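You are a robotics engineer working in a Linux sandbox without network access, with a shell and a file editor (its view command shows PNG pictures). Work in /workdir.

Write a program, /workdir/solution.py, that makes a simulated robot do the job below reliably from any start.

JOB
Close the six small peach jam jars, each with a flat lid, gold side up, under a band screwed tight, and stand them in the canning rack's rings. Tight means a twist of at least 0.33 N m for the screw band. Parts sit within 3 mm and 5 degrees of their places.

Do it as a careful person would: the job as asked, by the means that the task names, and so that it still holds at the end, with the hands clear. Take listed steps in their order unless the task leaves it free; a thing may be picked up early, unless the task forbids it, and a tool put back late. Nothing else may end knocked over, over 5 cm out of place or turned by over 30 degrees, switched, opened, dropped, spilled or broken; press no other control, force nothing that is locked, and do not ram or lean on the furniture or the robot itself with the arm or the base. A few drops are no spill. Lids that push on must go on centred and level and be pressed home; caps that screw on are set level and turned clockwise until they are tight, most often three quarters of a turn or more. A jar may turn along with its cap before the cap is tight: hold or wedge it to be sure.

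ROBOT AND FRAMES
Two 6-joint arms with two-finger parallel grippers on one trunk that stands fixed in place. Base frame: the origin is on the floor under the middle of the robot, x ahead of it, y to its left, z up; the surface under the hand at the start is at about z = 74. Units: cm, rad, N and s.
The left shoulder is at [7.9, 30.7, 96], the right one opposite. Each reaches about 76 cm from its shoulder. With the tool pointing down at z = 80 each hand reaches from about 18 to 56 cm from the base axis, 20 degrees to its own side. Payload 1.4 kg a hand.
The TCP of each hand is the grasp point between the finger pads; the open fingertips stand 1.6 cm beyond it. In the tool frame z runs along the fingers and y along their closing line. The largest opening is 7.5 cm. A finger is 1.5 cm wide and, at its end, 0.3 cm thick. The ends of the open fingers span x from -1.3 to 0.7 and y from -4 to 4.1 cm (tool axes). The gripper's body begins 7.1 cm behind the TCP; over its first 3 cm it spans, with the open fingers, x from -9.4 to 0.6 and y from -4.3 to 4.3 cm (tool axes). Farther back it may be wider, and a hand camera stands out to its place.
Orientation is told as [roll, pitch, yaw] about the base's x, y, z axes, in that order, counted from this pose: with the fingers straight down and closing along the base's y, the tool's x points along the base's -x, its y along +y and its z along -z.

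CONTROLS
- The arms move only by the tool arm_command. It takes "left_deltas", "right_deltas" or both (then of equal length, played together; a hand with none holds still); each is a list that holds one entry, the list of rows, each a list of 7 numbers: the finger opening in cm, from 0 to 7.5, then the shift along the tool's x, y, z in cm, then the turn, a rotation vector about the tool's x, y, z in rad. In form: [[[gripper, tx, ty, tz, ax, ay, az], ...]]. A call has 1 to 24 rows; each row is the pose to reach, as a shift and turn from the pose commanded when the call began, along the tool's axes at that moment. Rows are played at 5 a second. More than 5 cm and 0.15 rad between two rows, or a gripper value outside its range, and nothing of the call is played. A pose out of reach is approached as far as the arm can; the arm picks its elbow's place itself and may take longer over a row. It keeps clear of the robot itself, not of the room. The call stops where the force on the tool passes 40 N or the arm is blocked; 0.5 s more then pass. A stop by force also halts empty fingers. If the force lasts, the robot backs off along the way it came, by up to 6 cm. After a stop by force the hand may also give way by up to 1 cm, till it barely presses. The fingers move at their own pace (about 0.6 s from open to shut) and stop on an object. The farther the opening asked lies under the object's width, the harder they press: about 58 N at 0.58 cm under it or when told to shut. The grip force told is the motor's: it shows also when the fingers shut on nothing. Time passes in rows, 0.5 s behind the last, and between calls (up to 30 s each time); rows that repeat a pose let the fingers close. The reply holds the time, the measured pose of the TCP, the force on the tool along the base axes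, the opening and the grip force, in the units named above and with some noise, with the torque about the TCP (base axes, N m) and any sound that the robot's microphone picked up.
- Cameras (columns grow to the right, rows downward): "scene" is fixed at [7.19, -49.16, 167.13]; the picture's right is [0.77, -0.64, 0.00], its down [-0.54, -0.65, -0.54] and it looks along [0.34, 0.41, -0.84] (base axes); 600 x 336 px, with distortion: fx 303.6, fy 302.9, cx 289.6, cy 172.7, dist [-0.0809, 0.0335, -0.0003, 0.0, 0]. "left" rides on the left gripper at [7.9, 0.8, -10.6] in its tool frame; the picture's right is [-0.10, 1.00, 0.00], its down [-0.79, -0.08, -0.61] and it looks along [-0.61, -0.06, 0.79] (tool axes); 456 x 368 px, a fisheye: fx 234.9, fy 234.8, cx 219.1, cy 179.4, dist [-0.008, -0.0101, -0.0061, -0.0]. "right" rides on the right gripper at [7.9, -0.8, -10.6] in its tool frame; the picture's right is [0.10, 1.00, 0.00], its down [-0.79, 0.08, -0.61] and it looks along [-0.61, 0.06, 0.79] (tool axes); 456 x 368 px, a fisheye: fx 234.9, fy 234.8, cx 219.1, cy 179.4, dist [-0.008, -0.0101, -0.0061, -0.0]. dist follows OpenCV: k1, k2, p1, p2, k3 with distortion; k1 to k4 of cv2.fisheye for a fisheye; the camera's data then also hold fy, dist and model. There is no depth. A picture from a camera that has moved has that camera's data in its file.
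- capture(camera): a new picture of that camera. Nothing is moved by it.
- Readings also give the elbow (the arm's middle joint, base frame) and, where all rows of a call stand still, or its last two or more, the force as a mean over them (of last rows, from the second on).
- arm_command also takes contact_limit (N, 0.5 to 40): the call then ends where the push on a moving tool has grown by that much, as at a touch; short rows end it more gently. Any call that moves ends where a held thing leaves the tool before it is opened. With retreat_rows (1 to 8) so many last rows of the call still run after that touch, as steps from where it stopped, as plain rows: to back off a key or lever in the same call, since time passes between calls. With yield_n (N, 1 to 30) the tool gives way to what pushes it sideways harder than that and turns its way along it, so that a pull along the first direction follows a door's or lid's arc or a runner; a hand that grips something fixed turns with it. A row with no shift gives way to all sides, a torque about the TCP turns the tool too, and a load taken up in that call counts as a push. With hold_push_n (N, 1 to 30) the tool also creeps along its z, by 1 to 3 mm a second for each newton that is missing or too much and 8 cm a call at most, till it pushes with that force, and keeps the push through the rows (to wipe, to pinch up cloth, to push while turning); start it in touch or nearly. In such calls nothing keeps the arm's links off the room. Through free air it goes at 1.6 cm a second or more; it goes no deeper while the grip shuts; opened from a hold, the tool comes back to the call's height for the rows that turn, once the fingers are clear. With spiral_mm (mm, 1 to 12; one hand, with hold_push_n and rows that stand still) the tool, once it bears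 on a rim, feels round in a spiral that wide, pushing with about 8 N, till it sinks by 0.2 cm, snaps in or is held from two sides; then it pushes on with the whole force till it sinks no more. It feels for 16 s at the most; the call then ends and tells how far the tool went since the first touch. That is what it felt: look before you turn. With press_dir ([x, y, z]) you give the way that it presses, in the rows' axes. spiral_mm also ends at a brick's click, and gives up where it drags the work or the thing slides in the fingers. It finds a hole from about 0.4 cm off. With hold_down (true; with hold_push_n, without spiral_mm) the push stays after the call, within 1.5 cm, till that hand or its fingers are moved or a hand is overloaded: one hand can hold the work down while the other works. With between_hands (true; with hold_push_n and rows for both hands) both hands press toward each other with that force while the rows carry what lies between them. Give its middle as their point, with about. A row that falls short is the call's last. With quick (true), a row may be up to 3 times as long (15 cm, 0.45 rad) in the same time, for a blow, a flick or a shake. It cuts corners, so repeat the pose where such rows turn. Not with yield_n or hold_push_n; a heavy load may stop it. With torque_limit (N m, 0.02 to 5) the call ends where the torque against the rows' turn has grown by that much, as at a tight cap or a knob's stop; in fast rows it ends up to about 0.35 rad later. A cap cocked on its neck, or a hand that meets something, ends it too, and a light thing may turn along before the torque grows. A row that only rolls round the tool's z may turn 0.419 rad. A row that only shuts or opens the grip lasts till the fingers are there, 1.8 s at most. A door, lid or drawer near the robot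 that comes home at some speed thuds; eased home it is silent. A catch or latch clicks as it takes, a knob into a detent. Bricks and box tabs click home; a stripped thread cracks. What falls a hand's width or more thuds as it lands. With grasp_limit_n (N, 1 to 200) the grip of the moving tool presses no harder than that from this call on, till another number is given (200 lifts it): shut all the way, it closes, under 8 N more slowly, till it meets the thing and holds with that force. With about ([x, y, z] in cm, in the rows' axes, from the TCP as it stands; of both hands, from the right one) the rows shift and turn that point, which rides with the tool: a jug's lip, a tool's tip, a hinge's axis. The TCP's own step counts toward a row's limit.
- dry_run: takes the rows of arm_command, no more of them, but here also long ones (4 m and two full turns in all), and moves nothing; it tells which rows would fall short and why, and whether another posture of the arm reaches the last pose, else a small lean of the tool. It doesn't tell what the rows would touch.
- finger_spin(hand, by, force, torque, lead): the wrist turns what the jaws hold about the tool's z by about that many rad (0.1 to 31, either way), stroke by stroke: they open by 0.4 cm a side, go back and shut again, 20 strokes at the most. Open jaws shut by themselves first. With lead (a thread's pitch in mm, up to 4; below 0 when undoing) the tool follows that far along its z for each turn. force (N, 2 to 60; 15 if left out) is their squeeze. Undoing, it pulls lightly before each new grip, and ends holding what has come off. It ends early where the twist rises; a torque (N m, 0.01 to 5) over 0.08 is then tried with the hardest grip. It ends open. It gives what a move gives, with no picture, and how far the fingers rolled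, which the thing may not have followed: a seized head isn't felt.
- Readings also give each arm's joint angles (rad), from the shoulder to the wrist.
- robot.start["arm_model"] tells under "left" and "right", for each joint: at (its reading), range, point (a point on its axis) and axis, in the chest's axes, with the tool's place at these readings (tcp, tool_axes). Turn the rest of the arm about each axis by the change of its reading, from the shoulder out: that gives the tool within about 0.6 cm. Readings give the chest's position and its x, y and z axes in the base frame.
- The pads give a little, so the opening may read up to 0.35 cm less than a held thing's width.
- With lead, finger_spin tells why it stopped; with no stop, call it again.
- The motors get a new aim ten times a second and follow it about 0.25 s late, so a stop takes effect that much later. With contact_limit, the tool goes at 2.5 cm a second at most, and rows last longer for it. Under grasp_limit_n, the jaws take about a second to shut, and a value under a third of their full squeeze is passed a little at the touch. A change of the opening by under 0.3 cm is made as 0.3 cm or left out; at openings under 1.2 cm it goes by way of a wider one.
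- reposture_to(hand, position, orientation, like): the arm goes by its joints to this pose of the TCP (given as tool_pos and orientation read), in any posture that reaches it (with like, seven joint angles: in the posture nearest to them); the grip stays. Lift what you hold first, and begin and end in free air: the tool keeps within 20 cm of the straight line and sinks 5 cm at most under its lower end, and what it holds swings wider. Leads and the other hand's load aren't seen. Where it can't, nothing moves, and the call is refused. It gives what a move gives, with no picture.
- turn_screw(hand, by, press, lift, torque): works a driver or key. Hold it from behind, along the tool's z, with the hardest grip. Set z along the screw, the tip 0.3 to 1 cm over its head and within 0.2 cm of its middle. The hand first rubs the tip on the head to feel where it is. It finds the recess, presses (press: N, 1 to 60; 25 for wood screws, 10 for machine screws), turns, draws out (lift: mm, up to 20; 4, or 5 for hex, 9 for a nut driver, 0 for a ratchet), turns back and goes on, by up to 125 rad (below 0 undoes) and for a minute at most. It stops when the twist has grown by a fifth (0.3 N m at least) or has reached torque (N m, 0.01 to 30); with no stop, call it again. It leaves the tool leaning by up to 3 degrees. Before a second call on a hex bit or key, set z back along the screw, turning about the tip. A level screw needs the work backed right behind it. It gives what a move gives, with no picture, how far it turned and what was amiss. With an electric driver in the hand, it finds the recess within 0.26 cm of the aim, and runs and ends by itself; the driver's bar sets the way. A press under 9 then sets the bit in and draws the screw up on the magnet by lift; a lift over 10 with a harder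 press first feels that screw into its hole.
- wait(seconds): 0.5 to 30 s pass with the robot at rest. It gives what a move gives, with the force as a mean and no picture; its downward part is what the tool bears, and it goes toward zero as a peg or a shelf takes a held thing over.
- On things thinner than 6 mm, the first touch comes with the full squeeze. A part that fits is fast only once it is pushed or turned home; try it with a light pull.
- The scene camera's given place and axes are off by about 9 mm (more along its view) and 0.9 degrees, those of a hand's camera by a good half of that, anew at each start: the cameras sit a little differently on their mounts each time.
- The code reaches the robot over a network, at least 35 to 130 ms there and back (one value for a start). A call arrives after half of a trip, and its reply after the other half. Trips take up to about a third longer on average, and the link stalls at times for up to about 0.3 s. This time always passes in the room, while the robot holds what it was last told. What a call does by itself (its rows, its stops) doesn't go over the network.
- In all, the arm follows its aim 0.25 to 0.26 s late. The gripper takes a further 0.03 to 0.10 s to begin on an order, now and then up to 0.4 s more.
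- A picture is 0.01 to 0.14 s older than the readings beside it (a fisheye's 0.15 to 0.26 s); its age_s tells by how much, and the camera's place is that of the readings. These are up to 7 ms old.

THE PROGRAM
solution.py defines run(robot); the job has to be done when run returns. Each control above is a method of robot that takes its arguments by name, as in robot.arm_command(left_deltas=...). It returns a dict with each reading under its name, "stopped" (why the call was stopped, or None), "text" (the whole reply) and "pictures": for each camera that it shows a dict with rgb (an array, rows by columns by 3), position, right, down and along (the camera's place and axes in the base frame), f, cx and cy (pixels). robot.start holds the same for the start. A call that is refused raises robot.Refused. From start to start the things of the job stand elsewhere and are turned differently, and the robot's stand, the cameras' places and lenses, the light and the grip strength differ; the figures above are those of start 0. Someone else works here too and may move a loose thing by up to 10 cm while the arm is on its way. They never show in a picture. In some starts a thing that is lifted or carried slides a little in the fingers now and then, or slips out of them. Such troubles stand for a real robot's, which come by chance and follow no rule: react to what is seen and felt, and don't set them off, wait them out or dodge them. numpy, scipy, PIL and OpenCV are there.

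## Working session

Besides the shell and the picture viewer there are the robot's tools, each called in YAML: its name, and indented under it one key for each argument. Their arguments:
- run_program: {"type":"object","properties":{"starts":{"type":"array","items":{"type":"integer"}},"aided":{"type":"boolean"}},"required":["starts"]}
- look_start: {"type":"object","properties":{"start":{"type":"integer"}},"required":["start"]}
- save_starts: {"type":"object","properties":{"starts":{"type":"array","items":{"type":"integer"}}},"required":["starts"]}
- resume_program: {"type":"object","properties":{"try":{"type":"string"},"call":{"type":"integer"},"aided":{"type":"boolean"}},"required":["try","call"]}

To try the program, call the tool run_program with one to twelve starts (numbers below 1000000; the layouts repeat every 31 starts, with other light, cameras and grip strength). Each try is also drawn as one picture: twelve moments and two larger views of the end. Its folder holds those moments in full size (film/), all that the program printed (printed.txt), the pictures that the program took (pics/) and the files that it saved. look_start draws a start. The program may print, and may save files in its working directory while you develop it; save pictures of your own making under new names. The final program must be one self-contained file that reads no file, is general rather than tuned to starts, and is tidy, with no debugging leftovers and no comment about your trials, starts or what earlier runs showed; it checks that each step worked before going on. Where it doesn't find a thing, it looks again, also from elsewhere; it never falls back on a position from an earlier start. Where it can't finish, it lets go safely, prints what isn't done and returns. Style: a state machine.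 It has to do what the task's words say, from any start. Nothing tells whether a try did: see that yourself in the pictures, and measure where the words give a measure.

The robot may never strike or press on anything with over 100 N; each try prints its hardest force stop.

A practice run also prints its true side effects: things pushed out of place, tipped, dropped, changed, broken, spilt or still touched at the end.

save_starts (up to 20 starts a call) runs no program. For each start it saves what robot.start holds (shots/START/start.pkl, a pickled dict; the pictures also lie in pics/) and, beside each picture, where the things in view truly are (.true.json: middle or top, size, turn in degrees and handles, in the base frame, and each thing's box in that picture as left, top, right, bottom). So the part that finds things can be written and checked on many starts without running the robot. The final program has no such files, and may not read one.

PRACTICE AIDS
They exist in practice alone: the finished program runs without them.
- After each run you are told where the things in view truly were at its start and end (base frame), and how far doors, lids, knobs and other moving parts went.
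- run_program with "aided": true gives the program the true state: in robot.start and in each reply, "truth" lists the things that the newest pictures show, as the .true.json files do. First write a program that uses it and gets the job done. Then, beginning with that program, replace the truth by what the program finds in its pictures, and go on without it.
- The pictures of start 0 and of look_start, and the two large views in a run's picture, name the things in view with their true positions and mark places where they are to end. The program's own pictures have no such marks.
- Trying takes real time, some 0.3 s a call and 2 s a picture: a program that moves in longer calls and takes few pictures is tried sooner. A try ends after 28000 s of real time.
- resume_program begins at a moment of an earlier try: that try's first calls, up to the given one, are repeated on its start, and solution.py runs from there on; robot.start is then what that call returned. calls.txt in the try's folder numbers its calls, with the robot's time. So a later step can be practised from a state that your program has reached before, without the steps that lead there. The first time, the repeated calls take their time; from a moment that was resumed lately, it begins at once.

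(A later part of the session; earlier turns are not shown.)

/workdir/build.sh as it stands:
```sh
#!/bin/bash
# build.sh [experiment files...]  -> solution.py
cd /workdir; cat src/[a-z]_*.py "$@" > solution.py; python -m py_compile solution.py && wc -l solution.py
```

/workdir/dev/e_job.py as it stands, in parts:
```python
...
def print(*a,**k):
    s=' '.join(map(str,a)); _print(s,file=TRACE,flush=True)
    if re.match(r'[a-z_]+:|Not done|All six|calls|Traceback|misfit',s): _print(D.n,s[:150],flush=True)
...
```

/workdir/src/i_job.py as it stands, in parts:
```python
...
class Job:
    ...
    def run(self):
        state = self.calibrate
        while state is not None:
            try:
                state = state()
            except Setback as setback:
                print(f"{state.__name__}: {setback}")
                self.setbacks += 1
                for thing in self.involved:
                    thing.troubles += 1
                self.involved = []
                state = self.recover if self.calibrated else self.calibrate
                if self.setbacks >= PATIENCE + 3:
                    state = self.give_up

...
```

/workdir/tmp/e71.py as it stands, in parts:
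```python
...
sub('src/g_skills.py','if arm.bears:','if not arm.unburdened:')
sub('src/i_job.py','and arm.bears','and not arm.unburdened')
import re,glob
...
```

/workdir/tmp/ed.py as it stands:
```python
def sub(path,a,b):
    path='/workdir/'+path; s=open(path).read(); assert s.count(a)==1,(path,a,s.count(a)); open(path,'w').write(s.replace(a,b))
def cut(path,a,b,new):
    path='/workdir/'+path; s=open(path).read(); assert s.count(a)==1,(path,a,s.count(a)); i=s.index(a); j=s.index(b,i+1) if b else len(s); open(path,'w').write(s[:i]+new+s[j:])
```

```bash
cd /workdir; cat src/f_survey.py; cat dev/e_job.py
```

```text
# ---------------------------------------------------------------- moving about and looking round

CLEAR = TABLE + 17.0                        # the hand is above everything from this height on
RACK_GUESSES = ((45, 8), (38, 8), (52, 8), (45, 22), (45, -6))
RACK_VIEWS = ((0.15, -0.7, 36), (0.3, -1.4, 32), (0.7, -0.6, 37), (0.8, 0.1, 35),      # lean, spin, distance
              (0.6, 0.9, 33), (0.3, 1.4, 34), (0.0, 0.6, 31), (0.1, 0.0, 29))
OVERVIEWS = {"left": ((-18, 30, 0.0), (-18, 40, 1.2), (-2, 10, 1.2), (-2, 30, 1.2), (14, 30, 1.2), (6, 40, 1.2),
                      (-2, 30, -1.2), (-2, 50, -1.2), (-18, 50, -1.2)),      # x and y from the rack, and the spin
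             "right": ((-10, -40, -1.2), (-18, -40, 0.0), (-10, -30, 0.0), (-18, -10, 0.0), (-2, -30, 1.2), (-10, -40, 1.2))}


def view_of(arm, target, distance, lean=0.0, spin=0.0):
    """A pose in free air, near the one wished for, from which the camera sees the target."""
    heading = arm.chain.heading_to(target)
    for more in sorted(np.arange(-0.48, 0.9, 0.08), key=abs):
        R = tool_axes(heading, lean + more, spin)
        T = frame(R, target - R @ (SIGHT * distance + arm.mount[:3, 3]))
        T = raised(T, max(0.0, CLEAR - min(T[2, 3], apply(T, arm.mount[:3, 3])[2])))
        if arm.chain.reaches(T, margin=0.12) and arm.chain.bend(T) < 2.5 and arm.chain.distance_to(T[:3, 3]) > 21:
            return T
    return None


def try_to_go(scene, arm, goal):
    for find in [] if goal is None else [scene.route] if arm.hold is None else [scene.low_route, scene.route]:
        rows = find(arm, arm.pose, goal, arm.hold)
        if rows is not None:
            follow(arm, rows)
            return True
    return False


def follow(arm, rows):
    """Follow a way. Before a jar is raised over anything, make sure that it has not slid down on to the table."""
    load, halts = 0.0 if arm.hold is None else arm.hold.thing.kind.weight, []
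    if load:
        low = (rows @ arm.hold.in_tool)[:, 2, 3] < TABLE + 3.0
        halts = [n + 1 for n in np.flatnonzero(low[:-1] & ~low[1:] & arm.can_halt(rows[:-1], arm.hold)) if n > 3]
    for part in np.split(rows, halts):
        arm.play([*part, part[-1]], load=load)
        if arm.unburdened:
            raise Setback("the jar has slid down in the fingers")


def go(scene, arm, goal):
    if not try_to_go(scene, arm, goal):
        raise Setback(f"the {arm.name} arm finds no free way")


def home_of(arm):
    """Out of the other arm's way, high over its own side."""
    heading, place = (0.6, [28.0, 45.0]) if arm.name == "left" else (-0.9, [23.0, -52.0])
    return frame(tool_axes(heading, 0.2), [*place, CLEAR + 6])


def is_home(arm):
    return np.linalg.norm(arm.pose[:3, 3] - home_of(arm)[:3, 3]) < 2.0


def go_home(scene, arm):
    if not is_home(arm):
        go(scene, arm, home_of(arm))


def survey_rack(scene, arm):
    """Calibrate the arm on the rack's holes; returns the rack's pose as this arm knows it."""
    for x, y in RACK_GUESSES:
        if try_to_go(scene, arm, view_of(arm, np.array([x, y, PLATE]), 38, 0.3)):
            holes = arm.note_rack(arm.look())
            if holes is not None:
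                break
    else:
        raise Setback("the rack is not to be seen")
    for sweep in range(4):
        for lean, spin, distance in RACK_VIEWS:
            middle = (holes.min(axis=0) + holes.max(axis=0)) / 2
            if try_to_go(scene, arm, view_of(arm, middle, distance + 2 * sweep, lean, spin * (1 - 0.2 * sweep))):
                picture = arm.look()
                more = arm.note_rack(picture)
                holes = holes if more is None else np.vstack([holes, more])
        rack = arm.calibrate(picture) if len(arm.rack_views) >= 8 else None
        if rack is not None:
            return rack
    raise Setback(f"the {arm.name} arm could not be calibrated")


def calibrate_arms(scene, arms):
    """Calibrate both arms and give them one frame; returns the rack's pose in it."""
    racks = []
    for arm in arms:
        racks.append(survey_rack(scene, arm))
        go_home(scene, arm)
    if racks[0][:3, 0] @ racks[1][:3, 0] < 0:
        racks[1] = turned(racks[1], about("z", np.pi))
    rack = between(*racks, 0.5)
    for arm, own in zip(arms, racks):
        arm.chain.base = rack @ inverse(own) @ arm.chain.base
    return rack


def measure_ledge(scene, arms):
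    reaches = []
    for arm, y in zip(arms, (18.0, -8.0)):
        go(scene, arm, view_of(arm, np.array([26.0, y, TABLE]), 36))
        reaches.append(find_ledge(arm.look()))
        go_home(scene, arm)
    return max(reaches)


def overview(scene, arm, sweep):
    """Pictures of the arm's side of the table; each sweep takes them from other sides."""
    pictures = []
    for x, y, spin in OVERVIEWS[arm.name]:
        target = np.array([max(scene.rack[0, 3] + x, 27.0), scene.rack[1, 3] + y, TABLE])
        view = view_of(arm, target, 36, 0.0, (spin, -spin or 0.9, -0.9 * (spin == 0))[sweep])
        if view is not None and scene.allows(arm, view[None, None], margin=1.0)[0] and try_to_go(scene, arm, view):
            pictures.append(arm.look())
    go_home(scene, arm)
    return pictures


import pickle,os,io,re,sys,json,traceback
np.set_printoptions(linewidth=200,suppress=True,precision=2)
CFG=json.load(open('/workdir/dev/cfg.json'))
KEY=re.search(r'start(\d+)',os.getcwd()).group(1)
LOG=[];PICS=[];CHK={}
_print=print; TRACE=open('trace.txt','w')
def print(*a,**k):
    s=' '.join(map(str,a)); _print(s,file=TRACE,flush=True)
    if re.match(r'[a-z_]+:|Not done|All six|calls|Traceback|misfit',s): _print(D.n,s[:150],flush=True)
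class Enough(Exception): pass
class D: n=0; M=None; job=None
_call=Link.call
def _c(s,control,**kw):
    if D.n>=CFG.get('max_calls',2500): raise Enough
    D.n+=1; r=_call(s,control,**kw)
    if control!='capture': LOG.append((D.n,control,{k:v for k,v in kw.items()},{k:v for k,v in r.items() if k not in('pictures','truth')}))
    if r.get('stopped'): print(f'  [{D.n}] stopped:',r['stopped'])
    if r.get('sound'): print(f'  [{D.n}] sound:',r['sound'])
    return r
Link.call=_c
_look=Arm.look
def _l(a):
    p=_look(a); f=sys._getframe(1); PICS.append((D.n,a.name,f.f_code.co_name,p.pose,p.tool,a.width,a.link.reply.get('truth'))); return p
Arm.look=_l
def TR(place,key=''):
    L=[t for t in D.job.left.link.reply.get('truth') or [] if key in t['name'] and 'rack' not in t['name']]
    if not L or D.M is None: return ''
    t=min(L,key=lambda t:gap(apply(D.M,t['centre']),place)); c=apply(D.M,[*t['centre'][:2],t['foot_top_z'][0]])
    return f"true-est {c-place} t{t['tilt']}" if gap(c,place)<12 else ''
_fit=fit_shape
def fit_shape(picture,shape,start,reach=6.0,height=0.1,tilt=1e-4):
    f=_fit(picture,shape,start,reach,height,tilt); who=sys._getframe(1).f_code.co_name
    if who not in('sight_things','<genexpr>') and sys._getframe(2).f_code.co_name not in('<listcomp>','find_fallen'):
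        name=[k for k,v in globals().items() if v is shape][0]
        print(f'   {D.n} {who[:8]} {name} d{f.place-start[:3,3]} s{f.support:.2f}/{f.seen:.2f}'+(f' tilt {f.tilt:.3f}' if np.max(tilt)>1e-3 else ''),TR(f.place,{'LID':'lid','BAND':'band'}.get(name,'jam jar')))
    return f
_jam=find_jam
def find_jam(p,place):
    r=_jam(p,place); print(f'   {D.n} jam',None if r is None else f"{r-place} {TR(r,'jam jar')}"); return r
_rs=rack_shift
def rack_shift(p,rack,near):
    r=_rs(p,rack,near); print(f'   {D.n} rack_shift',r); return r
_mr=measure_in_ring
def measure_in_ring(scene,arm,jar):
    r=_mr(scene,arm,jar); print(f'   {D.n} OFF',r,TR(scene.ring_at(jar.place),'jam jar')); return r
def FF(a): r=a.link.reply; return f"F{np.array(r[a.name+'_contact_force'])} M{np.array(r[a.name+'_wrist_torque'])} w{a.width}"
def traced(name,note):
    g=globals(); fn=g[name]
    def w(*a,**k):
        r=fn(*a,**k); arm=[x for x in a if isinstance(x,Arm)][0]; print(f'   {D.n} {name}',note(arm,r),FF(arm)); return r
    g[name]=w
_let=let_go
def let_go(arm,height):
    if arm.hold is not None:
        if CFG.get('extra'): arm.look()
        p=arm.held_pose[:3,3]; ring=D.job.scene.ring_at(p); print(f'   {D.n} release {p}','' if ring is None else f'ring{p-ring}',FF(arm))
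    _let(arm,height)
_lift=lift
def lift(scene,arm):
    _lift(scene,arm)
    if CFG.get('extra') and arm.hold.thing.kind in JARS: arm.look()
_desc=Arm.descend
def descend(arm,goal,step):
    r=_desc(arm,goal,step)
    if not r: print(f'   {D.n} TOUCH',sys._getframe(1).f_code.co_name,(inverse(goal)@arm.pose)[:3,3],FF(arm))
    return r
Arm.descend=descend
for n in ('grasp','lift','lay_lid','press_down','turn_band','twist_band','hover_over'): traced(n,lambda a,r:f"{'' if r is None else r} {a.held_pose[:3,3] if a.hold else ''}")
traced('grip_jar_body',lambda a,r:'')
class P(pickle.Pickler):
    def persistent_id(s,o): return ('k',KINDS.index(o)) if isinstance(o,Kind) else ('a',("left","right").index(o.name)) if isinstance(o,Arm) else ('c',o.__name__) if isinstance(o,type) and o.__name__ in('Scene','Thing','Hold','Move') else None
    def reducer_override(s,o): return (object.__new__,(type(o),),o.__dict__) if isinstance(o,(Scene,Thing,Hold,Move)) else NotImplemented
class U(pickle.Unpickler):
    def persistent_load(s,p): return KINDS[p[1]] if p[0]=='k' else D.job.arms[p[1]] if p[0]=='a' else globals()[p[1]]
def run(robot):
    path=f'/workdir/cache/{KEY}.pkl'; c=pickle.load(open(path,'rb')) if os.path.exists(path) and (CFG.get('cache') or CFG.get('resume')) else None
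    now=dict(robot.start); now.pop('pictures',None)
    class R:
        Refused=robot.Refused; start=c['start'] if c else robot.start
        def __getattr__(s,k): return getattr(robot,k)
    J=D.job=Job(R()); J.left.link.reply.update(now); start=R.start
    def frames(rack):
        if 'truth' in start:
            t=[t for t in start['truth'] if 'rack' in t['name']][0]; yaw=np.radians(t['yaw']); a=rotvec(rack[:3,:3])[2]; yw=a+((yaw-a+np.pi/2)%np.pi-np.pi/2)
            D.M=rack@inverse(frame(rot([0,0,yw]),[*t['centre'][:2],PLATE]))
    cal=globals()['calibrate_arms']
    def calibrated(scene,arms):
        if c:
            for a in arms: a.chain.offsets,a.chain.base,a.mount,a.hidden=c[a.name]
            rack=c['rack']
        else:
            rack=cal(scene,arms); print('misfit',[(len(a.rack_views),round(a.misfit,2)) for a in arms])
            if not os.path.exists(path): pickle.dump(dict(start=dict(start),rack=rack,**{a.name:(a.chain.offsets,a.chain.base,a.mount,a.hidden) for a in arms}),open(path,'wb'))
        frames(rack); return rack
    globals()['calibrate_arms']=calibrated
    def wrap(name):
        fn=getattr(J,name)
        def w():
            if name!='decide':
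                b=io.BytesIO(); P(b).dump((J.scene,J.jar,J.move,J.involved,J.surveyed,J.setbacks,[(a.hold,a.opening,a.load,a.aim,a.chain.offsets,a.chain.base,a.mount) for a in J.arms])); CHK[D.n]=(name,b.getvalue())
                m=J.move; print(f'{D.n} {name.upper()}',f'{m.arm.name} {m.hold.thing.kind.name} {m.hold.thing.place} lean {np.arccos(-m.hold.in_tool[2,2]):.2f} {m.pick} > {m.place} {m.drop}' if isinstance(m,Move) and name in('shift','put_lid','put_band','stand_in_rack') else '',flush=True)
            if name=='raise_jar': print('  ',J.move[0].name,J.move[1])
            if name=='recover' and J.setbacks>CFG.get('max_setbacks',99): raise Enough
            if name in CFG.get('stop',{}):
                CFG['stop'][name]-=1
                if CFG['stop'][name]<0: return None
            t=time.process_time(); r=fn()
            if name=='survey': print('  ',{k.name:len(J.scene.of(k)) for k in KINDS if J.scene.of(k)},*[('fallen',t.place,t.fallen[:3,2]) for t in J.scene.things if t.fallen is not None],'ledge %.1f'%J.scene.ledge)
            if name=='decide' and time.process_time()-t>8: print('   decide took %.0f'%(time.process_time()-t))
            return r
        w.__name__=name; setattr(J,name,w)
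    for n in 'calibrate survey decide shift put_lid put_band start_thread regrip_band screw_tight stand_in_rack centre_in_ring check_in_ring raise_jar recover finish give_up'.split(): wrap(n)
    if CFG.get('resume'):
        tr,D.n=CFG['resume']; name,b=pickle.load(open(f'/workdir/runs/{tr}/log.pkl','rb'))['chk'][D.n]
        J.scene,J.jar,J.move,J.involved,J.surveyed,J.setbacks,A=U(io.BytesIO(b)).load(); J.scene.__dict__.setdefault('lost',[]); J.planner=Planner(J.scene,*J.arms); J.calibrated=True; frames(c['rack'])
        for a,x in zip(J.arms,A): a.hold,a.opening,a.load,a.aim,a.chain.offsets,a.chain.base,a.mount=x; a.hidden=c[a.name][3]
        J.calibrate=getattr(J,CFG.get('state') or name)
    if CFG.get('script'):
        G=globals(); G['J']=J; exec(open('/workdir/dev/'+CFG['script']).read(),G); dec=J.decide
        def once(): J.decide=dec; return G['script'](J)
        J.decide=once
        if CFG.get('resume') and CFG.get('state')=='decide': J.calibrate=once
    try: J.run()
    except Enough: pass
    except Exception: _print(traceback.format_exc()[-900:])
    print('calls',D.n,'setbacks',J.setbacks,'cpu %.0f'%time.process_time())
    pickle.dump(dict(log=LOG,pics=PICS,chk=CHK,hidden={a.name:a.hidden for a in J.arms},M=D.M),open('log.pkl','wb'))
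```

```bash
cd /workdir; cat > tmp/p.py <<'EOF'
from ed import *
sub('src/i_job.py', """            except Setback as setback:
                print(f"{state.__name__}: {setback}")""", """            except (Setback, ValueError) as setback:        # a fit may also fail on a poor picture
                print(f"{state.__name__}: {setback}")""")
sub('dev/e_job.py', """            t=time.process_time(); r=fn()
""", """            t=time.process_time()
            try: r=fn()
            except ValueError: print(traceback.format_exc()[-900:]); raise
""")
EOF
cd tmp && python3 p.py; cd ..; python3 -c "
import numpy as np; print(np.linalg.LinAlgError.__mro__)"; echo '{"cache":false,"extra":true,"max_calls":1900,"max_setbacks":6}' > dev/cfg.json; time python3 tmp/fake.py 1 19 6 2>&1 | tail -20; ./build.sh dev/e_job.py; python3 -c "import ast;ast.parse(open('solution.py').read())"; df -h /workdir | tail -1
```

```text
(<class 'numpy.linalg.LinAlgError'>, <class 'ValueError'>, <class 'Exception'>, <class 'BaseException'>, <class 'object'>)
All six jars are closed tight and stand in the rack.
1 calls 826 5s
All six jars are closed tight and stand in the rack.
19 calls 838 9s
All six jars are closed tight and stand in the rack.
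6 calls 851 6s
2391 solution.py
/dev/vda        252G  4.3G   77G   6% /
real	0m20.792s
user	0m20.407s
sys	0m0.582s
```

run_program:
  starts: [7,9,12,13,18,19,6,11,38,40,45,49]
  aided: true

```text
start 7: the program ran to its end; ended at 2879 s after 1645 calls; force stops 0; side effects: none; picture: runs/045_start7/film.png
truly, at the start (base frame, cm): canning rack middle [38.5, 5.0, 75.6], turned -90.0 degrees; small peach jam jar middle [60.6, 34.2, 78.9], turned -25.0 degrees; flat jam lid middle [36.4, -16.2, 76.0], turned 179.0 degrees; small peach jam jar middle [33.7, 40.1, 78.9], turned -178.0 degrees; flat jam lid middle [36.2, -26.1, 76.0], turned 179.0 degrees; small peach jam jar middle [20.3, 19.1, 78.9], turned -60.0 degrees; flat jam lid middle [35.9, -36.1, 76.0], turned 179.0 degrees; small peach jam jar middle [55.2, 48.9, 78.9], turned -123.0 degrees; flat jam lid middle [46.4, -16.4, 76.0], turned 179.0 degrees; small peach jam jar middle [52.8, 19.1, 78.9], turned -1.0 degrees; flat jam lid middle [46.2, -26.4, 76.0], turned 179.0 degrees; small peach jam jar middle [37.3, 29.5, 78.9], turned -120.0 degrees; flat jam lid middle [45.9, -36.4, 76.0], turned 179.0 degrees; screw band middle [22.9, -4.9, 74.8], turned 13.0 degrees; screw band middle [22.2, 32.6, 74.8], turned 15.0 degrees; screw band middle [21.3, -30.8, 74.8], turned 148.0 degrees
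truly, at the end (base frame, cm): canning rack middle [38.5, 5.0, 75.6], turned -90.0 degrees; flat jam lid middle [43.3, -4.5, 84.3], turned 113.0 degrees; small peach jam jar middle [33.7, 14.6, 79.4], turned 136.0 degrees; flat jam lid middle [43.3, 14.8, 84.3], turned 166.0 degrees; flat jam lid middle [43.3, 5.0, 84.3], turned -164.0 degrees; small peach jam jar middle [33.7, -4.8, 79.4], turned 57.0 degrees; flat jam lid middle [33.7, -4.7, 84.3], turned 153.0 degrees; small peach jam jar middle [43.3, -4.5, 79.4], turned -75.0 degrees; small peach jam jar middle [43.3, 5.0, 79.4], turned -168.0 degrees; screw band middle [43.3, -4.5, 83.9], turned -159.0 degrees; screw band middle [43.3, 14.7, 83.9], turned -98.0 degrees; screw band middle [33.7, -4.8, 83.9], turned -61.0 degrees; screw band middle [43.3, 5.0, 83.9], turned 77.0 degrees; lid board middle [41.2, -26.3, 74.9], turned -91.0 degrees
42 misfit [(9, 0.57), (9, 0.66)]
1224 start_thread: the band has not taken the jar's thread
1645 All six jars are closed tight and stand in the rack.
1645 calls 1645 setbacks 1 cpu 41

start 9: the program ran to its end; ended at 2296 s after 1289 calls; force stops 0; side effects: none; picture: runs/045_start9/film.png
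truly, at the start (base frame, cm): canning rack middle [50.4, 9.1, 75.6], turned -91.0 degrees; small peach jam jar middle [46.2, 53.7, 78.9], turned 160.0 degrees; flat jam lid middle [47.3, -13.7, 76.0], turned 178.0 degrees; small peach jam jar middle [43.6, 42.7, 78.9], turned -171.0 degrees; flat jam lid middle [47.0, -23.7, 76.0], turned 178.0 degrees; small peach jam jar middle [48.2, 32.6, 78.9], turned 177.0 degrees; flat jam lid middle [46.6, -33.6, 76.0], turned 178.0 degrees; small peach jam jar middle [70.9, 57.5, 78.9], turned 153.0 degrees; flat jam lid middle [57.3, -14.0, 76.0], turned 178.0 degrees; small peach jam jar middle [57.1, 44.9, 78.9], turned -96.0 degrees; flat jam lid middle [56.9, -24.0, 76.0], turned 178.0 degrees; small peach jam jar middle [33.3, 13.0, 78.9], turned -115.0 degrees; flat jam lid middle [56.6, -34.0, 76.0], turned 178.0 degrees; screw band middle [28.0, -14.3, 74.8], turned -142.0 degrees; screw band middle [33.3, 27.9, 74.8], turned 178.0 degrees; screw band middle [33.0, 0.6, 74.8], turned -133.0 degrees
truly, at the end (base frame, cm): canning rack middle [50.4, 9.1, 75.6], turned -91.0 degrees; small peach jam jar middle [45.6, 9.2, 79.4], turned -4.0 degrees; flat jam lid middle [55.1, -0.6, 84.3], turned 69.0 degrees; small peach jam jar middle [55.1, -0.6, 79.4], turned -19.0 degrees; flat jam lid middle [55.3, 9.2, 84.3], turned 104.0 degrees; small peach jam jar middle [55.2, 9.2, 79.4], turned 32.0 degrees; flat jam lid middle [55.3, 18.9, 84.3], turned 164.0 degrees; small peach jam jar middle [45.2, -0.4, 79.4], turned -39.0 degrees; flat jam lid middle [45.2, -0.4, 84.3], turned 89.0 degrees; small peach jam jar middle [45.7, 18.9, 79.4], turned 127.0 degrees; flat jam lid middle [45.7, 9.2, 84.3], turned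 138.0 degrees; small peach jam jar middle [55.3, 18.9, 79.4], turned 163.0 degrees; flat jam lid middle [45.7, 19.0, 84.3], turned 164.0 degrees; screw band middle [55.2, 9.2, 83.9], turned -142.0 degrees; screw band middle [45.7, 18.9, 83.9], turned 145.0 degrees; screw band middle [55.1, -0.6, 83.9], turned -164.0 degrees
42 misfit [(9, 1.06), (9, 1.04)]
399 stand_in_rack: stopped in row 7 (left hand): the arm was blocked; the commanded pose is now the measured one
1289 All six jars are closed tight and stand in the rack.
1289 calls 1289 setbacks 1 cpu 26

start 12: the program ran to its end; ended at 1550 s after 827 calls; force stops 0; side effects: jj band0 is still touched; picture: runs/045_start12/film.png
truly, at the start (base frame, cm): canning rack middle [48.3, -0.9, 75.6], turned -89.0 degrees; small peach jam jar middle [66.5, 47.6, 78.9], turned -141.0 degrees; flat jam lid middle [48.8, -26.5, 76.0], turned -171.0 degrees; small peach jam jar middle [28.1, 20.6, 78.9], turned -124.0 degrees; flat jam lid middle [50.4, -36.3, 76.0], turned -171.0 degrees; small peach jam jar middle [63.5, 2.7, 78.9], turned -105.0 degrees; flat jam lid middle [52.0, -46.2, 76.0], turned -171.0 degrees; small peach jam jar middle [54.6, 42.7, 78.9], turned -172.0 degrees; flat jam lid middle [58.7, -24.9, 76.0], turned -171.0 degrees; small peach jam jar middle [41.9, 31.2, 78.9], turned -93.0 degrees; flat jam lid middle [60.3, -34.7, 76.0], turned -171.0 degrees; small peach jam jar middle [42.0, 42.1, 78.9], turned 74.0 degrees; flat jam lid middle [61.9, -44.6, 76.0], turned -171.0 degrees; screw band middle [29.9, -14.7, 74.8], turned 69.0 degrees; screw band middle [29.7, 31.4, 74.8], turned -107.0 degrees; screw band middle [34.6, -32.4, 74.8], turned -157.0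 degrees
truly, at the end (base frame, cm): canning rack middle [48.3, -0.9, 75.6], turned -89.0 degrees; small peach jam jar middle [66.5, 47.6, 78.9], turned -141.0 degrees; flat jam lid middle [52.8, -10.6, 84.3], turned 94.0 degrees; small peach jam jar middle [52.8, -10.6, 79.4], turned 66.0 degrees; flat jam lid middle [52.8, 9.0, 84.3], turned 164.0 degrees; small peach jam jar middle [52.8, 8.9, 79.4], turned 120.0 degrees; flat jam lid middle [24.0, -2.1, 77.5], turned -41.0 degrees; small peach jam jar middle [54.6, 42.7, 78.9], turned -172.0 degrees; flat jam lid middle [58.7, -24.9, 76.0], turned -171.0 degrees; small peach jam jar middle [28.9, -2.4, 77.3], turned 89.0 degrees; flat jam lid middle [60.3, -34.7, 76.0], turned -171.0 degrees; small peach jam jar middle [42.0, 42.1, 78.9], turned 74.0 degrees; flat jam lid middle [61.9, -44.6, 76.0], turned -171.0 degrees; screw band middle [52.8, -10.6, 83.9], turned 63.0 degrees; screw band middle [29.7, 31.4, 74.8], turned -107.0 degrees; screw band middle [52.8, 8.9, 83.9], turned -80.0 degrees
42 misfit [(9, 0.62), (9, 0.78)]
524 stand_in_rack: stopped in row 8 (right hand): the held thing left the tool; the commanded pose is now the measured one
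590 raise_jar: the fallen jar is not where it was
646 raise_jar: stopped in row 5 (right hand): the held thing left the tool; the commanded pose is now the measured one
689 raise_jar: the fallen jar is not where it was
739 stand_in_rack: stopped in row 8 (left hand): the held thing left the tool; the commanded pose is now the measured one
777 raise_jar: the fallen jar is not where it was
827 raise_jar: stopped in row 4 (right hand): the held thing left the tool; the commanded pose is now the measured one
827 calls 827 setbacks 7 cpu 44

start 13: the program ran to its end; ended at 2338 s after 1331 calls; force stops 0; side effects: none; picture: runs/045_start13/film.png
truly, at the start (base frame, cm): canning rack middle [33.8, 11.2, 75.6], turned 178.0 degrees; small peach jam jar middle [31.3, 55.8, 78.9], turned -106.0 degrees; flat jam lid middle [33.5, -7.5, 76.0], turned 180.0 degrees; small peach jam jar middle [19.6, 27.1, 78.9], turned 100.0 degrees; flat jam lid middle [33.5, -17.5, 76.0], turned 180.0 degrees; small peach jam jar middle [43.3, 46.8, 78.9], turned 3.0 degrees; flat jam lid middle [33.5, -27.5, 76.0], turned 180.0 degrees; small peach jam jar middle [51.4, 61.3, 78.9], turned -115.0 degrees; flat jam lid middle [43.5, -7.5, 76.0], turned 180.0 degrees; small peach jam jar middle [45.3, 30.8, 78.9], turned 112.0 degrees; flat jam lid middle [43.5, -17.5, 76.0], turned 180.0 degrees; small peach jam jar middle [54.3, 42.0, 78.9], turned -170.0 degrees; flat jam lid middle [43.5, -27.5, 76.0], turned 180.0 degrees; screw band middle [53.2, -16.6, 74.8], turned -12.0 degrees; screw band middle [29.4, 38.0, 74.8], turned -18.0 degrees; screw band middle [23.8, -17.8, 74.8], turned -24.0 degrees
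truly, at the end (base frame, cm): canning rack middle [33.7, 11.0, 75.6], turned 178.0 degrees; small peach jam jar middle [33.4, 6.1, 79.4], turned 156.0 degrees; small peach jam jar middle [19.6, 27.1, 78.9], turned 100.0 degrees; flat jam lid middle [43.3, 5.9, 84.3], turned 127.0 degrees; flat jam lid middle [43.5, 15.5, 84.3], turned 75.0 degrees; small peach jam jar middle [24.3, 16.1, 79.4], turned 52.0 degrees; flat jam lid middle [43.5, -7.5, 76.0], turned -180.0 degrees; small peach jam jar middle [43.5, 15.5, 79.4], turned -3.0 degrees; flat jam lid middle [24.2, 16.1, 84.3], turned 175.0 degrees; small peach jam jar middle [43.3, 5.8, 79.4], turned 57.0 degrees; flat jam lid middle [33.5, 6.1, 84.3], turned -172.0 degrees; screw band middle [33.8, 15.9, 83.9], turned -65.0 degrees; screw band middle [33.4, 6.1, 83.9], turned -155.0 degrees; screw band middle [43.3, 5.8, 83.9], turned 174.0 degrees; screw band middle [24.3, 16.1, 83.9], turned -132.0 degrees; screw band middle [43.5, 15.5, 83.9], turned 126.0 degrees
42 misfit [(9, 0.52), (9, 0.94)]
87 shift: the left arm has fallen short
133 shift: the left arm has fallen short
177 shift: the left arm has fallen short
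219 shift: the left arm has fallen short
437 shift: stopped in row 7 (left hand): the held thing left the tool; the commanded pose is now the measured one
1288 shift: the left arm has fallen short
1331 shift: the left arm has fallen short
1331 calls 1331 setbacks 7 cpu 49

start 18: the program ran to its end; ended at 2827 s after 1498 calls; force stops 0; side effects: none; picture: runs/045_start18/film.png
truly, at the start (base frame, cm): canning rack middle [40.3, 13.6, 75.6], turned -90.0 degrees; small peach jam jar middle [31.9, 64.7, 78.9], turned 119.0 degrees; flat jam lid middle [33.1, -13.2, 76.0], turned -171.0 degrees; small peach jam jar middle [22.2, 47.0, 78.9], turned -147.0 degrees; flat jam lid middle [34.6, -23.1, 76.0], turned -171.0 degrees; small peach jam jar middle [33.7, 39.7, 78.9], turned -167.0 degrees; flat jam lid middle [36.2, -33.0, 76.0], turned -171.0 degrees; small peach jam jar middle [49.7, 56.4, 78.9], turned 2.0 degrees; flat jam lid middle [43.0, -11.7, 76.0], turned -171.0 degrees; small peach jam jar middle [62.3, 44.8, 78.9], turned -121.0 degrees; flat jam lid middle [44.5, -21.6, 76.0], turned -171.0 degrees; small peach jam jar middle [48.3, 39.0, 78.9], turned -164.0 degrees; flat jam lid middle [46.1, -31.5, 76.0], turned -171.0 degrees; screw band middle [20.1, 1.8, 74.8], turned -95.0 degrees; screw band middle [21.1, 35.4, 74.8], turned -170.0 degrees; screw band middle [23.2, -16.3, 74.8], turned 101.0 degrees
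truly, at the end (base frame, cm): canning rack middle [40.3, 13.6, 75.6], turned -90.0 degrees; small peach jam jar middle [35.4, 3.9, 79.4], turned -12.0 degrees; flat jam lid middle [45.2, 4.0, 84.3], turned 145.0 degrees; small peach jam jar middle [45.0, 13.7, 79.4], turned 72.0 degrees; flat jam lid middle [45.1, 23.4, 84.3], turned 164.0 degrees; small peach jam jar middle [45.2, 23.3, 79.4], turned 18.0 degrees; flat jam lid middle [45.0, 13.6, 84.3], turned -177.0 degrees; small peach jam jar middle [35.6, 13.7, 79.4], turned -64.0 degrees; flat jam lid middle [35.4, 3.9, 84.3], turned 176.0 degrees; small peach jam jar middle [35.5, 23.4, 79.4], turned 83.0 degrees; flat jam lid middle [35.5, 23.4, 84.3], turned 171.0 degrees; small peach jam jar middle [45.2, 4.0, 79.4], turned 45.0 degrees; flat jam lid middle [35.6, 13.7, 84.3], turned -116.0 degrees; screw band middle [35.6, 13.7, 83.9], turned -60.0 degrees; screw band middle [45.0, 13.7, 83.9], turned -144.0 degrees; screw band middle [45.2, 23.3, 83.9], turned 113.0 degrees
41 misfit [(9, 0.65), (9, 0.85)]
83 shift: the open jar has moved
895 shift: something is in the way of the open jar, or it has slid in the fingers
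1498 All six jars are closed tight and stand in the rack.
1498 calls 1498 setbacks 2 cpu 53

start 19: the program ran to its end; ended at 2319 s after 1291 calls; force stops 0; side effects: none; picture: runs/045_start19/film.png
truly, at the start (base frame, cm): canning rack middle [44.1, -2.1, 75.6], turned 179.0 degrees; small peach jam jar middle [50.7, 34.9, 78.9], turned 179.0 degrees; flat jam lid middle [55.5, -25.9, 76.0], turned -180.0 degrees; small peach jam jar middle [67.5, 27.9, 78.9], turned 145.0 degrees; flat jam lid middle [55.6, -35.9, 76.0], turned -180.0 degrees; small peach jam jar middle [47.3, 14.2, 78.9], turned -160.0 degrees; flat jam lid middle [55.6, -45.9, 76.0], turned -180.0 degrees; small peach jam jar middle [77.9, 36.0, 78.9], turned 86.0 degrees; flat jam lid middle [65.5, -25.9, 76.0], turned -180.0 degrees; small peach jam jar middle [56.7, 46.8, 78.9], turned 103.0 degrees; flat jam lid middle [65.6, -35.9, 76.0], turned -180.0 degrees; small peach jam jar middle [32.9, 29.5, 78.9], turned 11.0 degrees; flat jam lid middle [65.6, -45.9, 76.0], turned -180.0 degrees; screw band middle [36.8, -19.4, 74.8], turned -7.0 degrees; screw band middle [34.1, 16.5, 74.8], turned 24.0 degrees; screw band middle [35.8, -38.5, 74.8], turned 171.0 degrees
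truly, at the end (base frame, cm): canning rack middle [44.1, -2.1, 75.6], turned 179.0 degrees; small peach jam jar middle [44.1, 2.8, 79.4], turned 33.0 degrees; flat jam lid middle [53.9, 2.7, 84.3], turned 112.0 degrees; small peach jam jar middle [44.0, -7.0, 79.4], turned -15.0 degrees; flat jam lid middle [53.5, -7.1, 84.3], turned 104.0 degrees; small peach jam jar middle [53.9, 2.7, 79.4], turned 70.0 degrees; flat jam lid middle [44.2, 2.8, 84.3], turned 141.0 degrees; small peach jam jar middle [34.2, -6.7, 79.4], turned -81.0 degrees; flat jam lid middle [44.0, -7.0, 84.3], turned 97.0 degrees; small peach jam jar middle [34.4, 2.9, 79.4], turned -55.0 degrees; flat jam lid middle [34.4, 2.9, 84.3], turned 144.0 degrees; small peach jam jar middle [53.5, -7.1, 79.4], turned 168.0 degrees; flat jam lid middle [34.2, -6.8, 84.3], turned 127.0 degrees; screw band middle [53.5, -7.1, 83.9], turned -1.0 degrees; screw band middle [44.0, -7.0, 83.9], turned -120.0 degrees; screw band middle [53.9, 2.7, 83.9], turned -133.0 degrees
41 misfit [(9, 0.83), (9, 0.81)]
1081 put_band: the band has moved
1291 Not done: 0 of the jars are not closed tight, 2 do not stand in the rack.
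1291 calls 1291 setbacks 1 cpu 33

start 6: the program ran to its end; ended at 2378 s after 1285 calls; force stops 0; side effects: none; picture: runs/045_start6/film.png
truly, at the start (base frame, cm): canning rack middle [42.0, 14.8, 75.6], turned -86.0 degrees; small peach jam jar middle [36.1, 66.4, 78.9], turned 125.0 degrees; flat jam lid middle [42.5, -8.8, 76.0], turned -179.0 degrees; small peach jam jar middle [20.1, 24.1, 78.9], turned 20.0 degrees; flat jam lid middle [42.7, -18.8, 76.0], turned -179.0 degrees; small peach jam jar middle [41.3, 42.2, 78.9], turned -162.0 degrees; flat jam lid middle [42.8, -28.8, 76.0], turned -179.0 degrees; small peach jam jar middle [58.6, 59.1, 78.9], turned -19.0 degrees; flat jam lid middle [52.5, -8.7, 76.0], turned -179.0 degrees; small peach jam jar middle [36.8, 53.1, 78.9], turned -113.0 degrees; flat jam lid middle [52.7, -18.7, 76.0], turned -179.0 degrees; small peach jam jar middle [25.4, 37.6, 78.9], turned -165.0 degrees; flat jam lid middle [52.8, -28.7, 76.0], turned -179.0 degrees; screw band middle [23.7, 8.8, 74.8], turned 179.0 degrees; screw band middle [52.5, 45.5, 74.8], turned 117.0 degrees; screw band middle [28.4, -23.6, 74.8], turned 9.0 degrees
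truly, at the end (base frame, cm): canning rack middle [42.0, 14.8, 75.6], turned -86.0 degrees; small peach jam jar middle [37.1, 14.5, 79.4], turned -58.0 degrees; flat jam lid middle [47.5, 5.5, 84.3], turned 104.0 degrees; small peach jam jar middle [46.0, 24.8, 79.4], turned -105.0 degrees; flat jam lid middle [46.8, 15.2, 84.3], turned 148.0 degrees; small peach jam jar middle [47.5, 5.5, 79.4], turned 41.0 degrees; flat jam lid middle [46.0, 24.7, 84.3], turned -178.0 degrees; small peach jam jar middle [38.0, 4.9, 79.4], turned 150.0 degrees; flat jam lid middle [38.0, 4.8, 84.3], turned 117.0 degrees; small peach jam jar middle [36.5, 24.2, 79.4], turned 95.0 degrees; flat jam lid middle [37.1, 14.5, 84.3], turned 143.0 degrees; small peach jam jar middle [46.8, 15.2, 79.4], turned -15.0 degrees; flat jam lid middle [36.5, 24.2, 84.3], turned 172.0 degrees; screw band middle [47.5, 5.5, 83.9], turned -140.0 degrees; screw band middle [37.1, 14.5, 83.9], turned 56.0 degrees; screw band middle [46.0, 24.8, 83.9], turned 103.0 degrees
42 misfit [(9, 0.57), (9, 0.84)]
210 shift: the left arm finds no free way
1285 All six jars are closed tight and stand in the rack.
1285 calls 1285 setbacks 1 cpu 36

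start 11: the program ran to its end; ended at 2820 s after 1568 calls; force stops 0; side effects: none; picture: runs/045_start11/film.png
truly, at the start (base frame, cm): canning rack middle [43.4, 19.3, 75.6], turned -93.0 degrees; small peach jam jar middle [44.4, 63.8, 78.9], turned -135.0 degrees; flat jam lid middle [38.5, -2.5, 76.0], turned 180.0 degrees; small peach jam jar middle [26.2, 38.3, 78.9], turned -3.0 degrees; flat jam lid middle [38.5, -12.5, 76.0], turned 180.0 degrees; small peach jam jar middle [43.3, 43.4, 78.9], turned 103.0 degrees; flat jam lid middle [38.5, -22.5, 76.0], turned 180.0 degrees; small peach jam jar middle [61.4, 63.2, 78.9], turned 36.0 degrees; flat jam lid middle [48.5, -2.5, 76.0], turned 180.0 degrees; small peach jam jar middle [46.4, 52.8, 78.9], turned -171.0 degrees; flat jam lid middle [48.5, -12.5, 76.0], turned 180.0 degrees; small peach jam jar middle [57.4, 44.4, 78.9], turned 6.0 degrees; flat jam lid middle [48.5, -22.5, 76.0], turned 180.0 degrees; screw band middle [26.6, 12.2, 74.8], turned -165.0 degrees; screw band middle [26.3, 25.0, 74.8], turned -16.0 degrees; screw band middle [22.6, -6.9, 74.8], turned -46.0 degrees
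truly, at the end (base frame, cm): canning rack middle [43.4, 19.3, 75.6], turned -93.0 degrees; small peach jam jar middle [38.5, 19.5, 79.4], turned 65.0 degrees; flat jam lid middle [48.0, 19.0, 84.3], turned 118.0 degrees; small peach jam jar middle [48.8, 28.8, 79.4], turned 139.0 degrees; flat jam lid middle [48.8, 28.8, 84.3], turned 119.0 degrees; small peach jam jar middle [48.1, 19.0, 79.4], turned -51.0 degrees; flat jam lid middle [38.1, 9.8, 84.3], turned 146.0 degrees; small peach jam jar middle [38.1, 9.8, 79.4], turned -174.0 degrees; flat jam lid middle [38.5, 19.5, 84.3], turned 112.0 degrees; small peach jam jar middle [39.1, 29.3, 79.4], turned 53.0 degrees; flat jam lid middle [39.2, 29.3, 84.3], turned 162.0 degrees; small peach jam jar middle [47.7, 9.5, 79.4], turned -138.0 degrees; flat jam lid middle [47.6, 9.5, 84.3], turned -158.0 degrees; screw band middle [48.1, 19.0, 83.9], turned -147.0 degrees; screw band middle [47.7, 9.5, 83.9], turned 131.0 degrees; screw band middle [38.1, 9.8, 83.9], turned 29.0 degrees
42 misfit [(9, 0.66), (9, 1.0)]
125 put_lid: the jar has moved
650 put_band: the band does not go over the lid
1568 All six jars are closed tight and stand in the rack.
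1568 calls 1568 setbacks 2 cpu 40

start 38: the program ran to its end; ended at 2516 s after 1391 calls; force stops 0; side effects: none; picture: runs/045_start38/film.png
truly, at the start (base frame, cm): canning rack middle [38.5, 5.0, 75.6], turned -90.0 degrees; small peach jam jar middle [60.6, 34.2, 78.9], turned -25.0 degrees; flat jam lid middle [36.4, -16.2, 76.0], turned 179.0 degrees; small peach jam jar middle [33.7, 40.1, 78.9], turned -178.0 degrees; flat jam lid middle [36.2, -26.1, 76.0], turned 179.0 degrees; small peach jam jar middle [20.3, 19.1, 78.9], turned -60.0 degrees; flat jam lid middle [35.9, -36.1, 76.0], turned 179.0 degrees; small peach jam jar middle [55.2, 48.9, 78.9], turned -123.0 degrees; flat jam lid middle [46.4, -16.4, 76.0], turned 179.0 degrees; small peach jam jar middle [52.8, 19.1, 78.9], turned -1.0 degrees; flat jam lid middle [46.2, -26.4, 76.0], turned 179.0 degrees; small peach jam jar middle [37.3, 29.5, 78.9], turned -120.0 degrees; flat jam lid middle [45.9, -36.4, 76.0], turned 179.0 degrees; screw band middle [22.9, -4.9, 74.8], turned 13.0 degrees; screw band middle [22.2, 32.6, 74.8], turned 15.0 degrees; screw band middle [21.3, -30.8, 74.8], turned 148.0 degrees
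truly, at the end (base frame, cm): canning rack middle [38.5, 5.0, 75.6], turned -90.0 degrees; small peach jam jar middle [33.8, 5.1, 79.4], turned 168.0 degrees; flat jam lid middle [43.2, -4.7, 84.3], turned 105.0 degrees; small peach jam jar middle [33.7, 14.7, 79.4], turned 34.0 degrees; flat jam lid middle [43.4, 14.7, 84.3], turned -118.0 degrees; small peach jam jar middle [43.4, 14.7, 79.4], turned 37.0 degrees; flat jam lid middle [43.2, 5.0, 84.3], turned 158.0 degrees; flat jam lid middle [33.7, 14.7, 84.3], turned -170.0 degrees; small peach jam jar middle [43.2, 5.0, 79.4], turned 66.0 degrees; flat jam lid middle [33.8, 5.0, 84.3], turned -177.0 degrees; screw band middle [43.3, -4.7, 83.9], turned -120.0 degrees; screw band middle [33.7, 14.7, 83.9], turned 22.0 degrees; screw band middle [43.4, 14.7, 83.9], turned -80.0 degrees; screw band middle [43.2, 5.0, 83.9], turned 43.0 degrees; screw band middle [33.8, 5.1, 83.9], turned -90.0 degrees; lid board middle [41.2, -26.3, 74.9], turned -91.0 degrees
42 misfit [(9, 0.6), (9, 0.85)]
1391 All six jars are closed tight and stand in the rack.
1391 calls 1391 setbacks 0 cpu 38

start 40: the program ran to its end; ended at 3288 s after 1778 calls; force stops 1, the hardest at 40 N; side effects: none; picture: runs/045_start40/film.png
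truly, at the start (base frame, cm): canning rack middle [50.4, 9.1, 75.6], turned -91.0 degrees; small peach jam jar middle [46.2, 53.7, 78.9], turned 160.0 degrees; flat jam lid middle [47.3, -13.7, 76.0], turned 178.0 degrees; small peach jam jar middle [43.6, 42.7, 78.9], turned -171.0 degrees; flat jam lid middle [47.0, -23.7, 76.0], turned 178.0 degrees; small peach jam jar middle [48.2, 32.6, 78.9], turned 177.0 degrees; flat jam lid middle [46.6, -33.6, 76.0], turned 178.0 degrees; small peach jam jar middle [70.9, 57.5, 78.9], turned 153.0 degrees; flat jam lid middle [57.3, -14.0, 76.0], turned 178.0 degrees; small peach jam jar middle [57.1, 44.9, 78.9], turned -96.0 degrees; flat jam lid middle [56.9, -24.0, 76.0], turned 178.0 degrees; small peach jam jar middle [33.3, 13.0, 78.9], turned -115.0 degrees; flat jam lid middle [56.6, -34.0, 76.0], turned 178.0 degrees; screw band middle [28.0, -14.3, 74.8], turned -142.0 degrees; screw band middle [33.3, 27.9, 74.8], turned 178.0 degrees; screw band middle [33.0, 0.6, 74.8], turned -133.0 degrees
truly, at the end (base frame, cm): canning rack middle [50.3, 9.1, 75.6], turned -90.0 degrees; small peach jam jar middle [45.6, 19.0, 79.4], turned 12.0 degrees; flat jam lid middle [55.3, 9.1, 84.3], turned 126.0 degrees; small peach jam jar middle [55.2, 9.1, 79.4], turned 40.0 degrees; flat jam lid middle [28.3, -25.5, 83.8], turned 72.0 degrees; small peach jam jar middle [28.3, -25.6, 78.9], turned 3.0 degrees; flat jam lid middle [55.1, 18.8, 84.3], turned 73.0 degrees; small peach jam jar middle [45.5, 9.3, 79.4], turned -16.0 degrees; flat jam lid middle [45.6, 9.3, 84.3], turned 140.0 degrees; small peach jam jar middle [55.1, -0.6, 79.4], turned 109.0 degrees; flat jam lid middle [45.6, 19.0, 84.3], turned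 166.0 degrees; small peach jam jar middle [55.2, 18.8, 79.4], turned 82.0 degrees; flat jam lid middle [55.1, -0.6, 84.3], turned 153.0 degrees; screw band middle [55.2, 9.1, 83.9], turned -124.0 degrees; screw band middle [55.1, -0.6, 83.9], turned 161.0 degrees; screw band middle [28.3, -25.6, 83.4], turned -174.0 degrees
58 misfit [(17, 0.84), (9, 1.11)]
183 start_thread: stopped in row 15 (right hand): the force on the tool passed its limit at 40 N (the readings are from after the stop); the commanded pos
447 put_band: the band is not where it was
579 stand_in_rack: stopped in row 7 (left hand): the arm was blocked; the commanded pose is now the measured one
687 shift: the open jar has moved
1778 Not done: 1 of the jars are not closed tight, 1 do not stand in the rack.
1778 calls 1778 setbacks 4 cpu 77

start 45: the program ran to its end; ended at 2557 s after 1380 calls; force stops 0; side effects: none; picture: runs/045_start45/film.png
truly, at the start (base frame, cm): canning rack middle [40.6, 19.8, 75.6], turned -89.0 degrees; small peach jam jar middle [33.9, 70.8, 78.9], turned 120.0 degrees; flat jam lid middle [32.8, -3.2, 76.0], turned 175.0 degrees; small peach jam jar middle [39.4, 58.9, 78.9], turned 133.0 degrees; flat jam lid middle [31.9, -13.2, 76.0], turned 175.0 degrees; small peach jam jar middle [33.2, 47.1, 78.9], turned -179.0 degrees; flat jam lid middle [31.1, -23.2, 76.0], turned 175.0 degrees; small peach jam jar middle [49.6, 65.7, 78.9], turned 10.0 degrees; flat jam lid middle [42.8, -4.1, 76.0], turned 175.0 degrees; small peach jam jar middle [63.0, 49.8, 78.9], turned -132.0 degrees; flat jam lid middle [41.9, -14.1, 76.0], turned 175.0 degrees; small peach jam jar middle [49.3, 43.7, 78.9], turned -177.0 degrees; flat jam lid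 middle [41.0, -24.0, 76.0], turned 175.0 degrees; screw band middle [19.5, -22.1, 74.8], turned -7.0 degrees; screw band middle [23.2, 47.6, 74.8], turned 98.0 degrees; screw band middle [59.2, -8.5, 74.8], turned -36.0 degrees
truly, at the end (base frame, cm): canning rack middle [40.6, 19.8, 75.6], turned -89.0 degrees; small peach jam jar middle [35.8, 19.8, 79.4], turned -60.0 degrees; small peach jam jar middle [45.2, 29.6, 79.4], turned 40.0 degrees; flat jam lid middle [45.2, 29.7, 84.3], turned 161.0 degrees; small peach jam jar middle [36.0, 10.1, 79.4], turned -180.0 degrees; flat jam lid middle [36.0, 10.2, 84.3], turned 83.0 degrees; small peach jam jar middle [35.5, 29.5, 79.4], turned 73.0 degrees; flat jam lid middle [35.8, 19.8, 84.3], turned 141.0 degrees; small peach jam jar middle [45.4, 20.0, 79.4], turned 49.0 degrees; screw band middle [35.8, 19.8, 83.9], turned -61.0 degrees; screw band middle [45.2, 29.6, 83.9], turned 15.0 degrees; screw band middle [36.0, 10.1, 83.9], turned 143.0 degrees
58 misfit [(9, 0.61), (17, 0.9)]
483 put_band: the band does not go over the lid
1380 All six jars are closed tight and stand in the rack.
1380 calls 1380 setbacks 1 cpu 33

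start 49: the program ran to its end; ended at 3074 s after 1683 calls; force stops 0; side effects: none; picture: runs/045_start49/film.png
truly, at the start (base frame, cm): canning rack middle [40.3, 13.6, 75.6], turned -90.0 degrees; small peach jam jar middle [31.9, 64.7, 78.9], turned 119.0 degrees; flat jam lid middle [33.1, -13.2, 76.0], turned -171.0 degrees; small peach jam jar middle [22.2, 47.0, 78.9], turned -147.0 degrees; flat jam lid middle [34.6, -23.1, 76.0], turned -171.0 degrees; small peach jam jar middle [33.7, 39.7, 78.9], turned -167.0 degrees; flat jam lid middle [36.2, -33.0, 76.0], turned -171.0 degrees; small peach jam jar middle [49.7, 56.4, 78.9], turned 2.0 degrees; flat jam lid middle [43.0, -11.7, 76.0], turned -171.0 degrees; small peach jam jar middle [62.3, 44.8, 78.9], turned -121.0 degrees; flat jam lid middle [44.5, -21.6, 76.0], turned -171.0 degrees; small peach jam jar middle [48.3, 39.0, 78.9], turned -164.0 degrees; flat jam lid middle [46.1, -31.5, 76.0], turned -171.0 degrees; screw band middle [20.1, 1.8, 74.8], turned -95.0 degrees; screw band middle [21.1, 35.4, 74.8], turned -170.0 degrees; screw band middle [23.2, -16.3, 74.8], turned 101.0 degrees
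truly, at the end (base frame, cm): canning rack middle [40.3, 13.6, 75.6], turned -90.0 degrees; small peach jam jar middle [35.6, 4.1, 79.4], turned 22.0 degrees; flat jam lid middle [45.0, 4.1, 84.3], turned 145.0 degrees; small peach jam jar middle [45.1, 13.7, 79.4], turned 65.0 degrees; flat jam lid middle [45.3, 23.3, 84.3], turned 169.0 degrees; small peach jam jar middle [45.2, 23.2, 79.4], turned 56.0 degrees; flat jam lid middle [45.1, 13.7, 84.3], turned 177.0 degrees; small peach jam jar middle [35.6, 13.6, 79.4], turned -120.0 degrees; flat jam lid middle [35.6, 13.7, 84.3], turned -171.0 degrees; small peach jam jar middle [35.5, 23.4, 79.4], turned 82.0 degrees; flat jam lid middle [35.5, 4.1, 84.3], turned -139.0 degrees; small peach jam jar middle [45.1, 4.1, 79.4], turned 46.0 degrees; flat jam lid middle [35.5, 23.3, 84.3], turned -169.0 degrees; screw band middle [35.6, 13.6, 83.9], turned -125.0 degrees; screw band middle [45.1, 13.7, 83.9], turned 165.0 degrees; screw band middle [45.2, 23.2, 83.9], turned 147.0 degrees
42 misfit [(9, 0.5), (9, 0.73)]
1059 put_lid: the lid has moved
1683 All six jars are closed tight and stand in the rack.
1683 calls 1683 setbacks 1 cpu 64
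```

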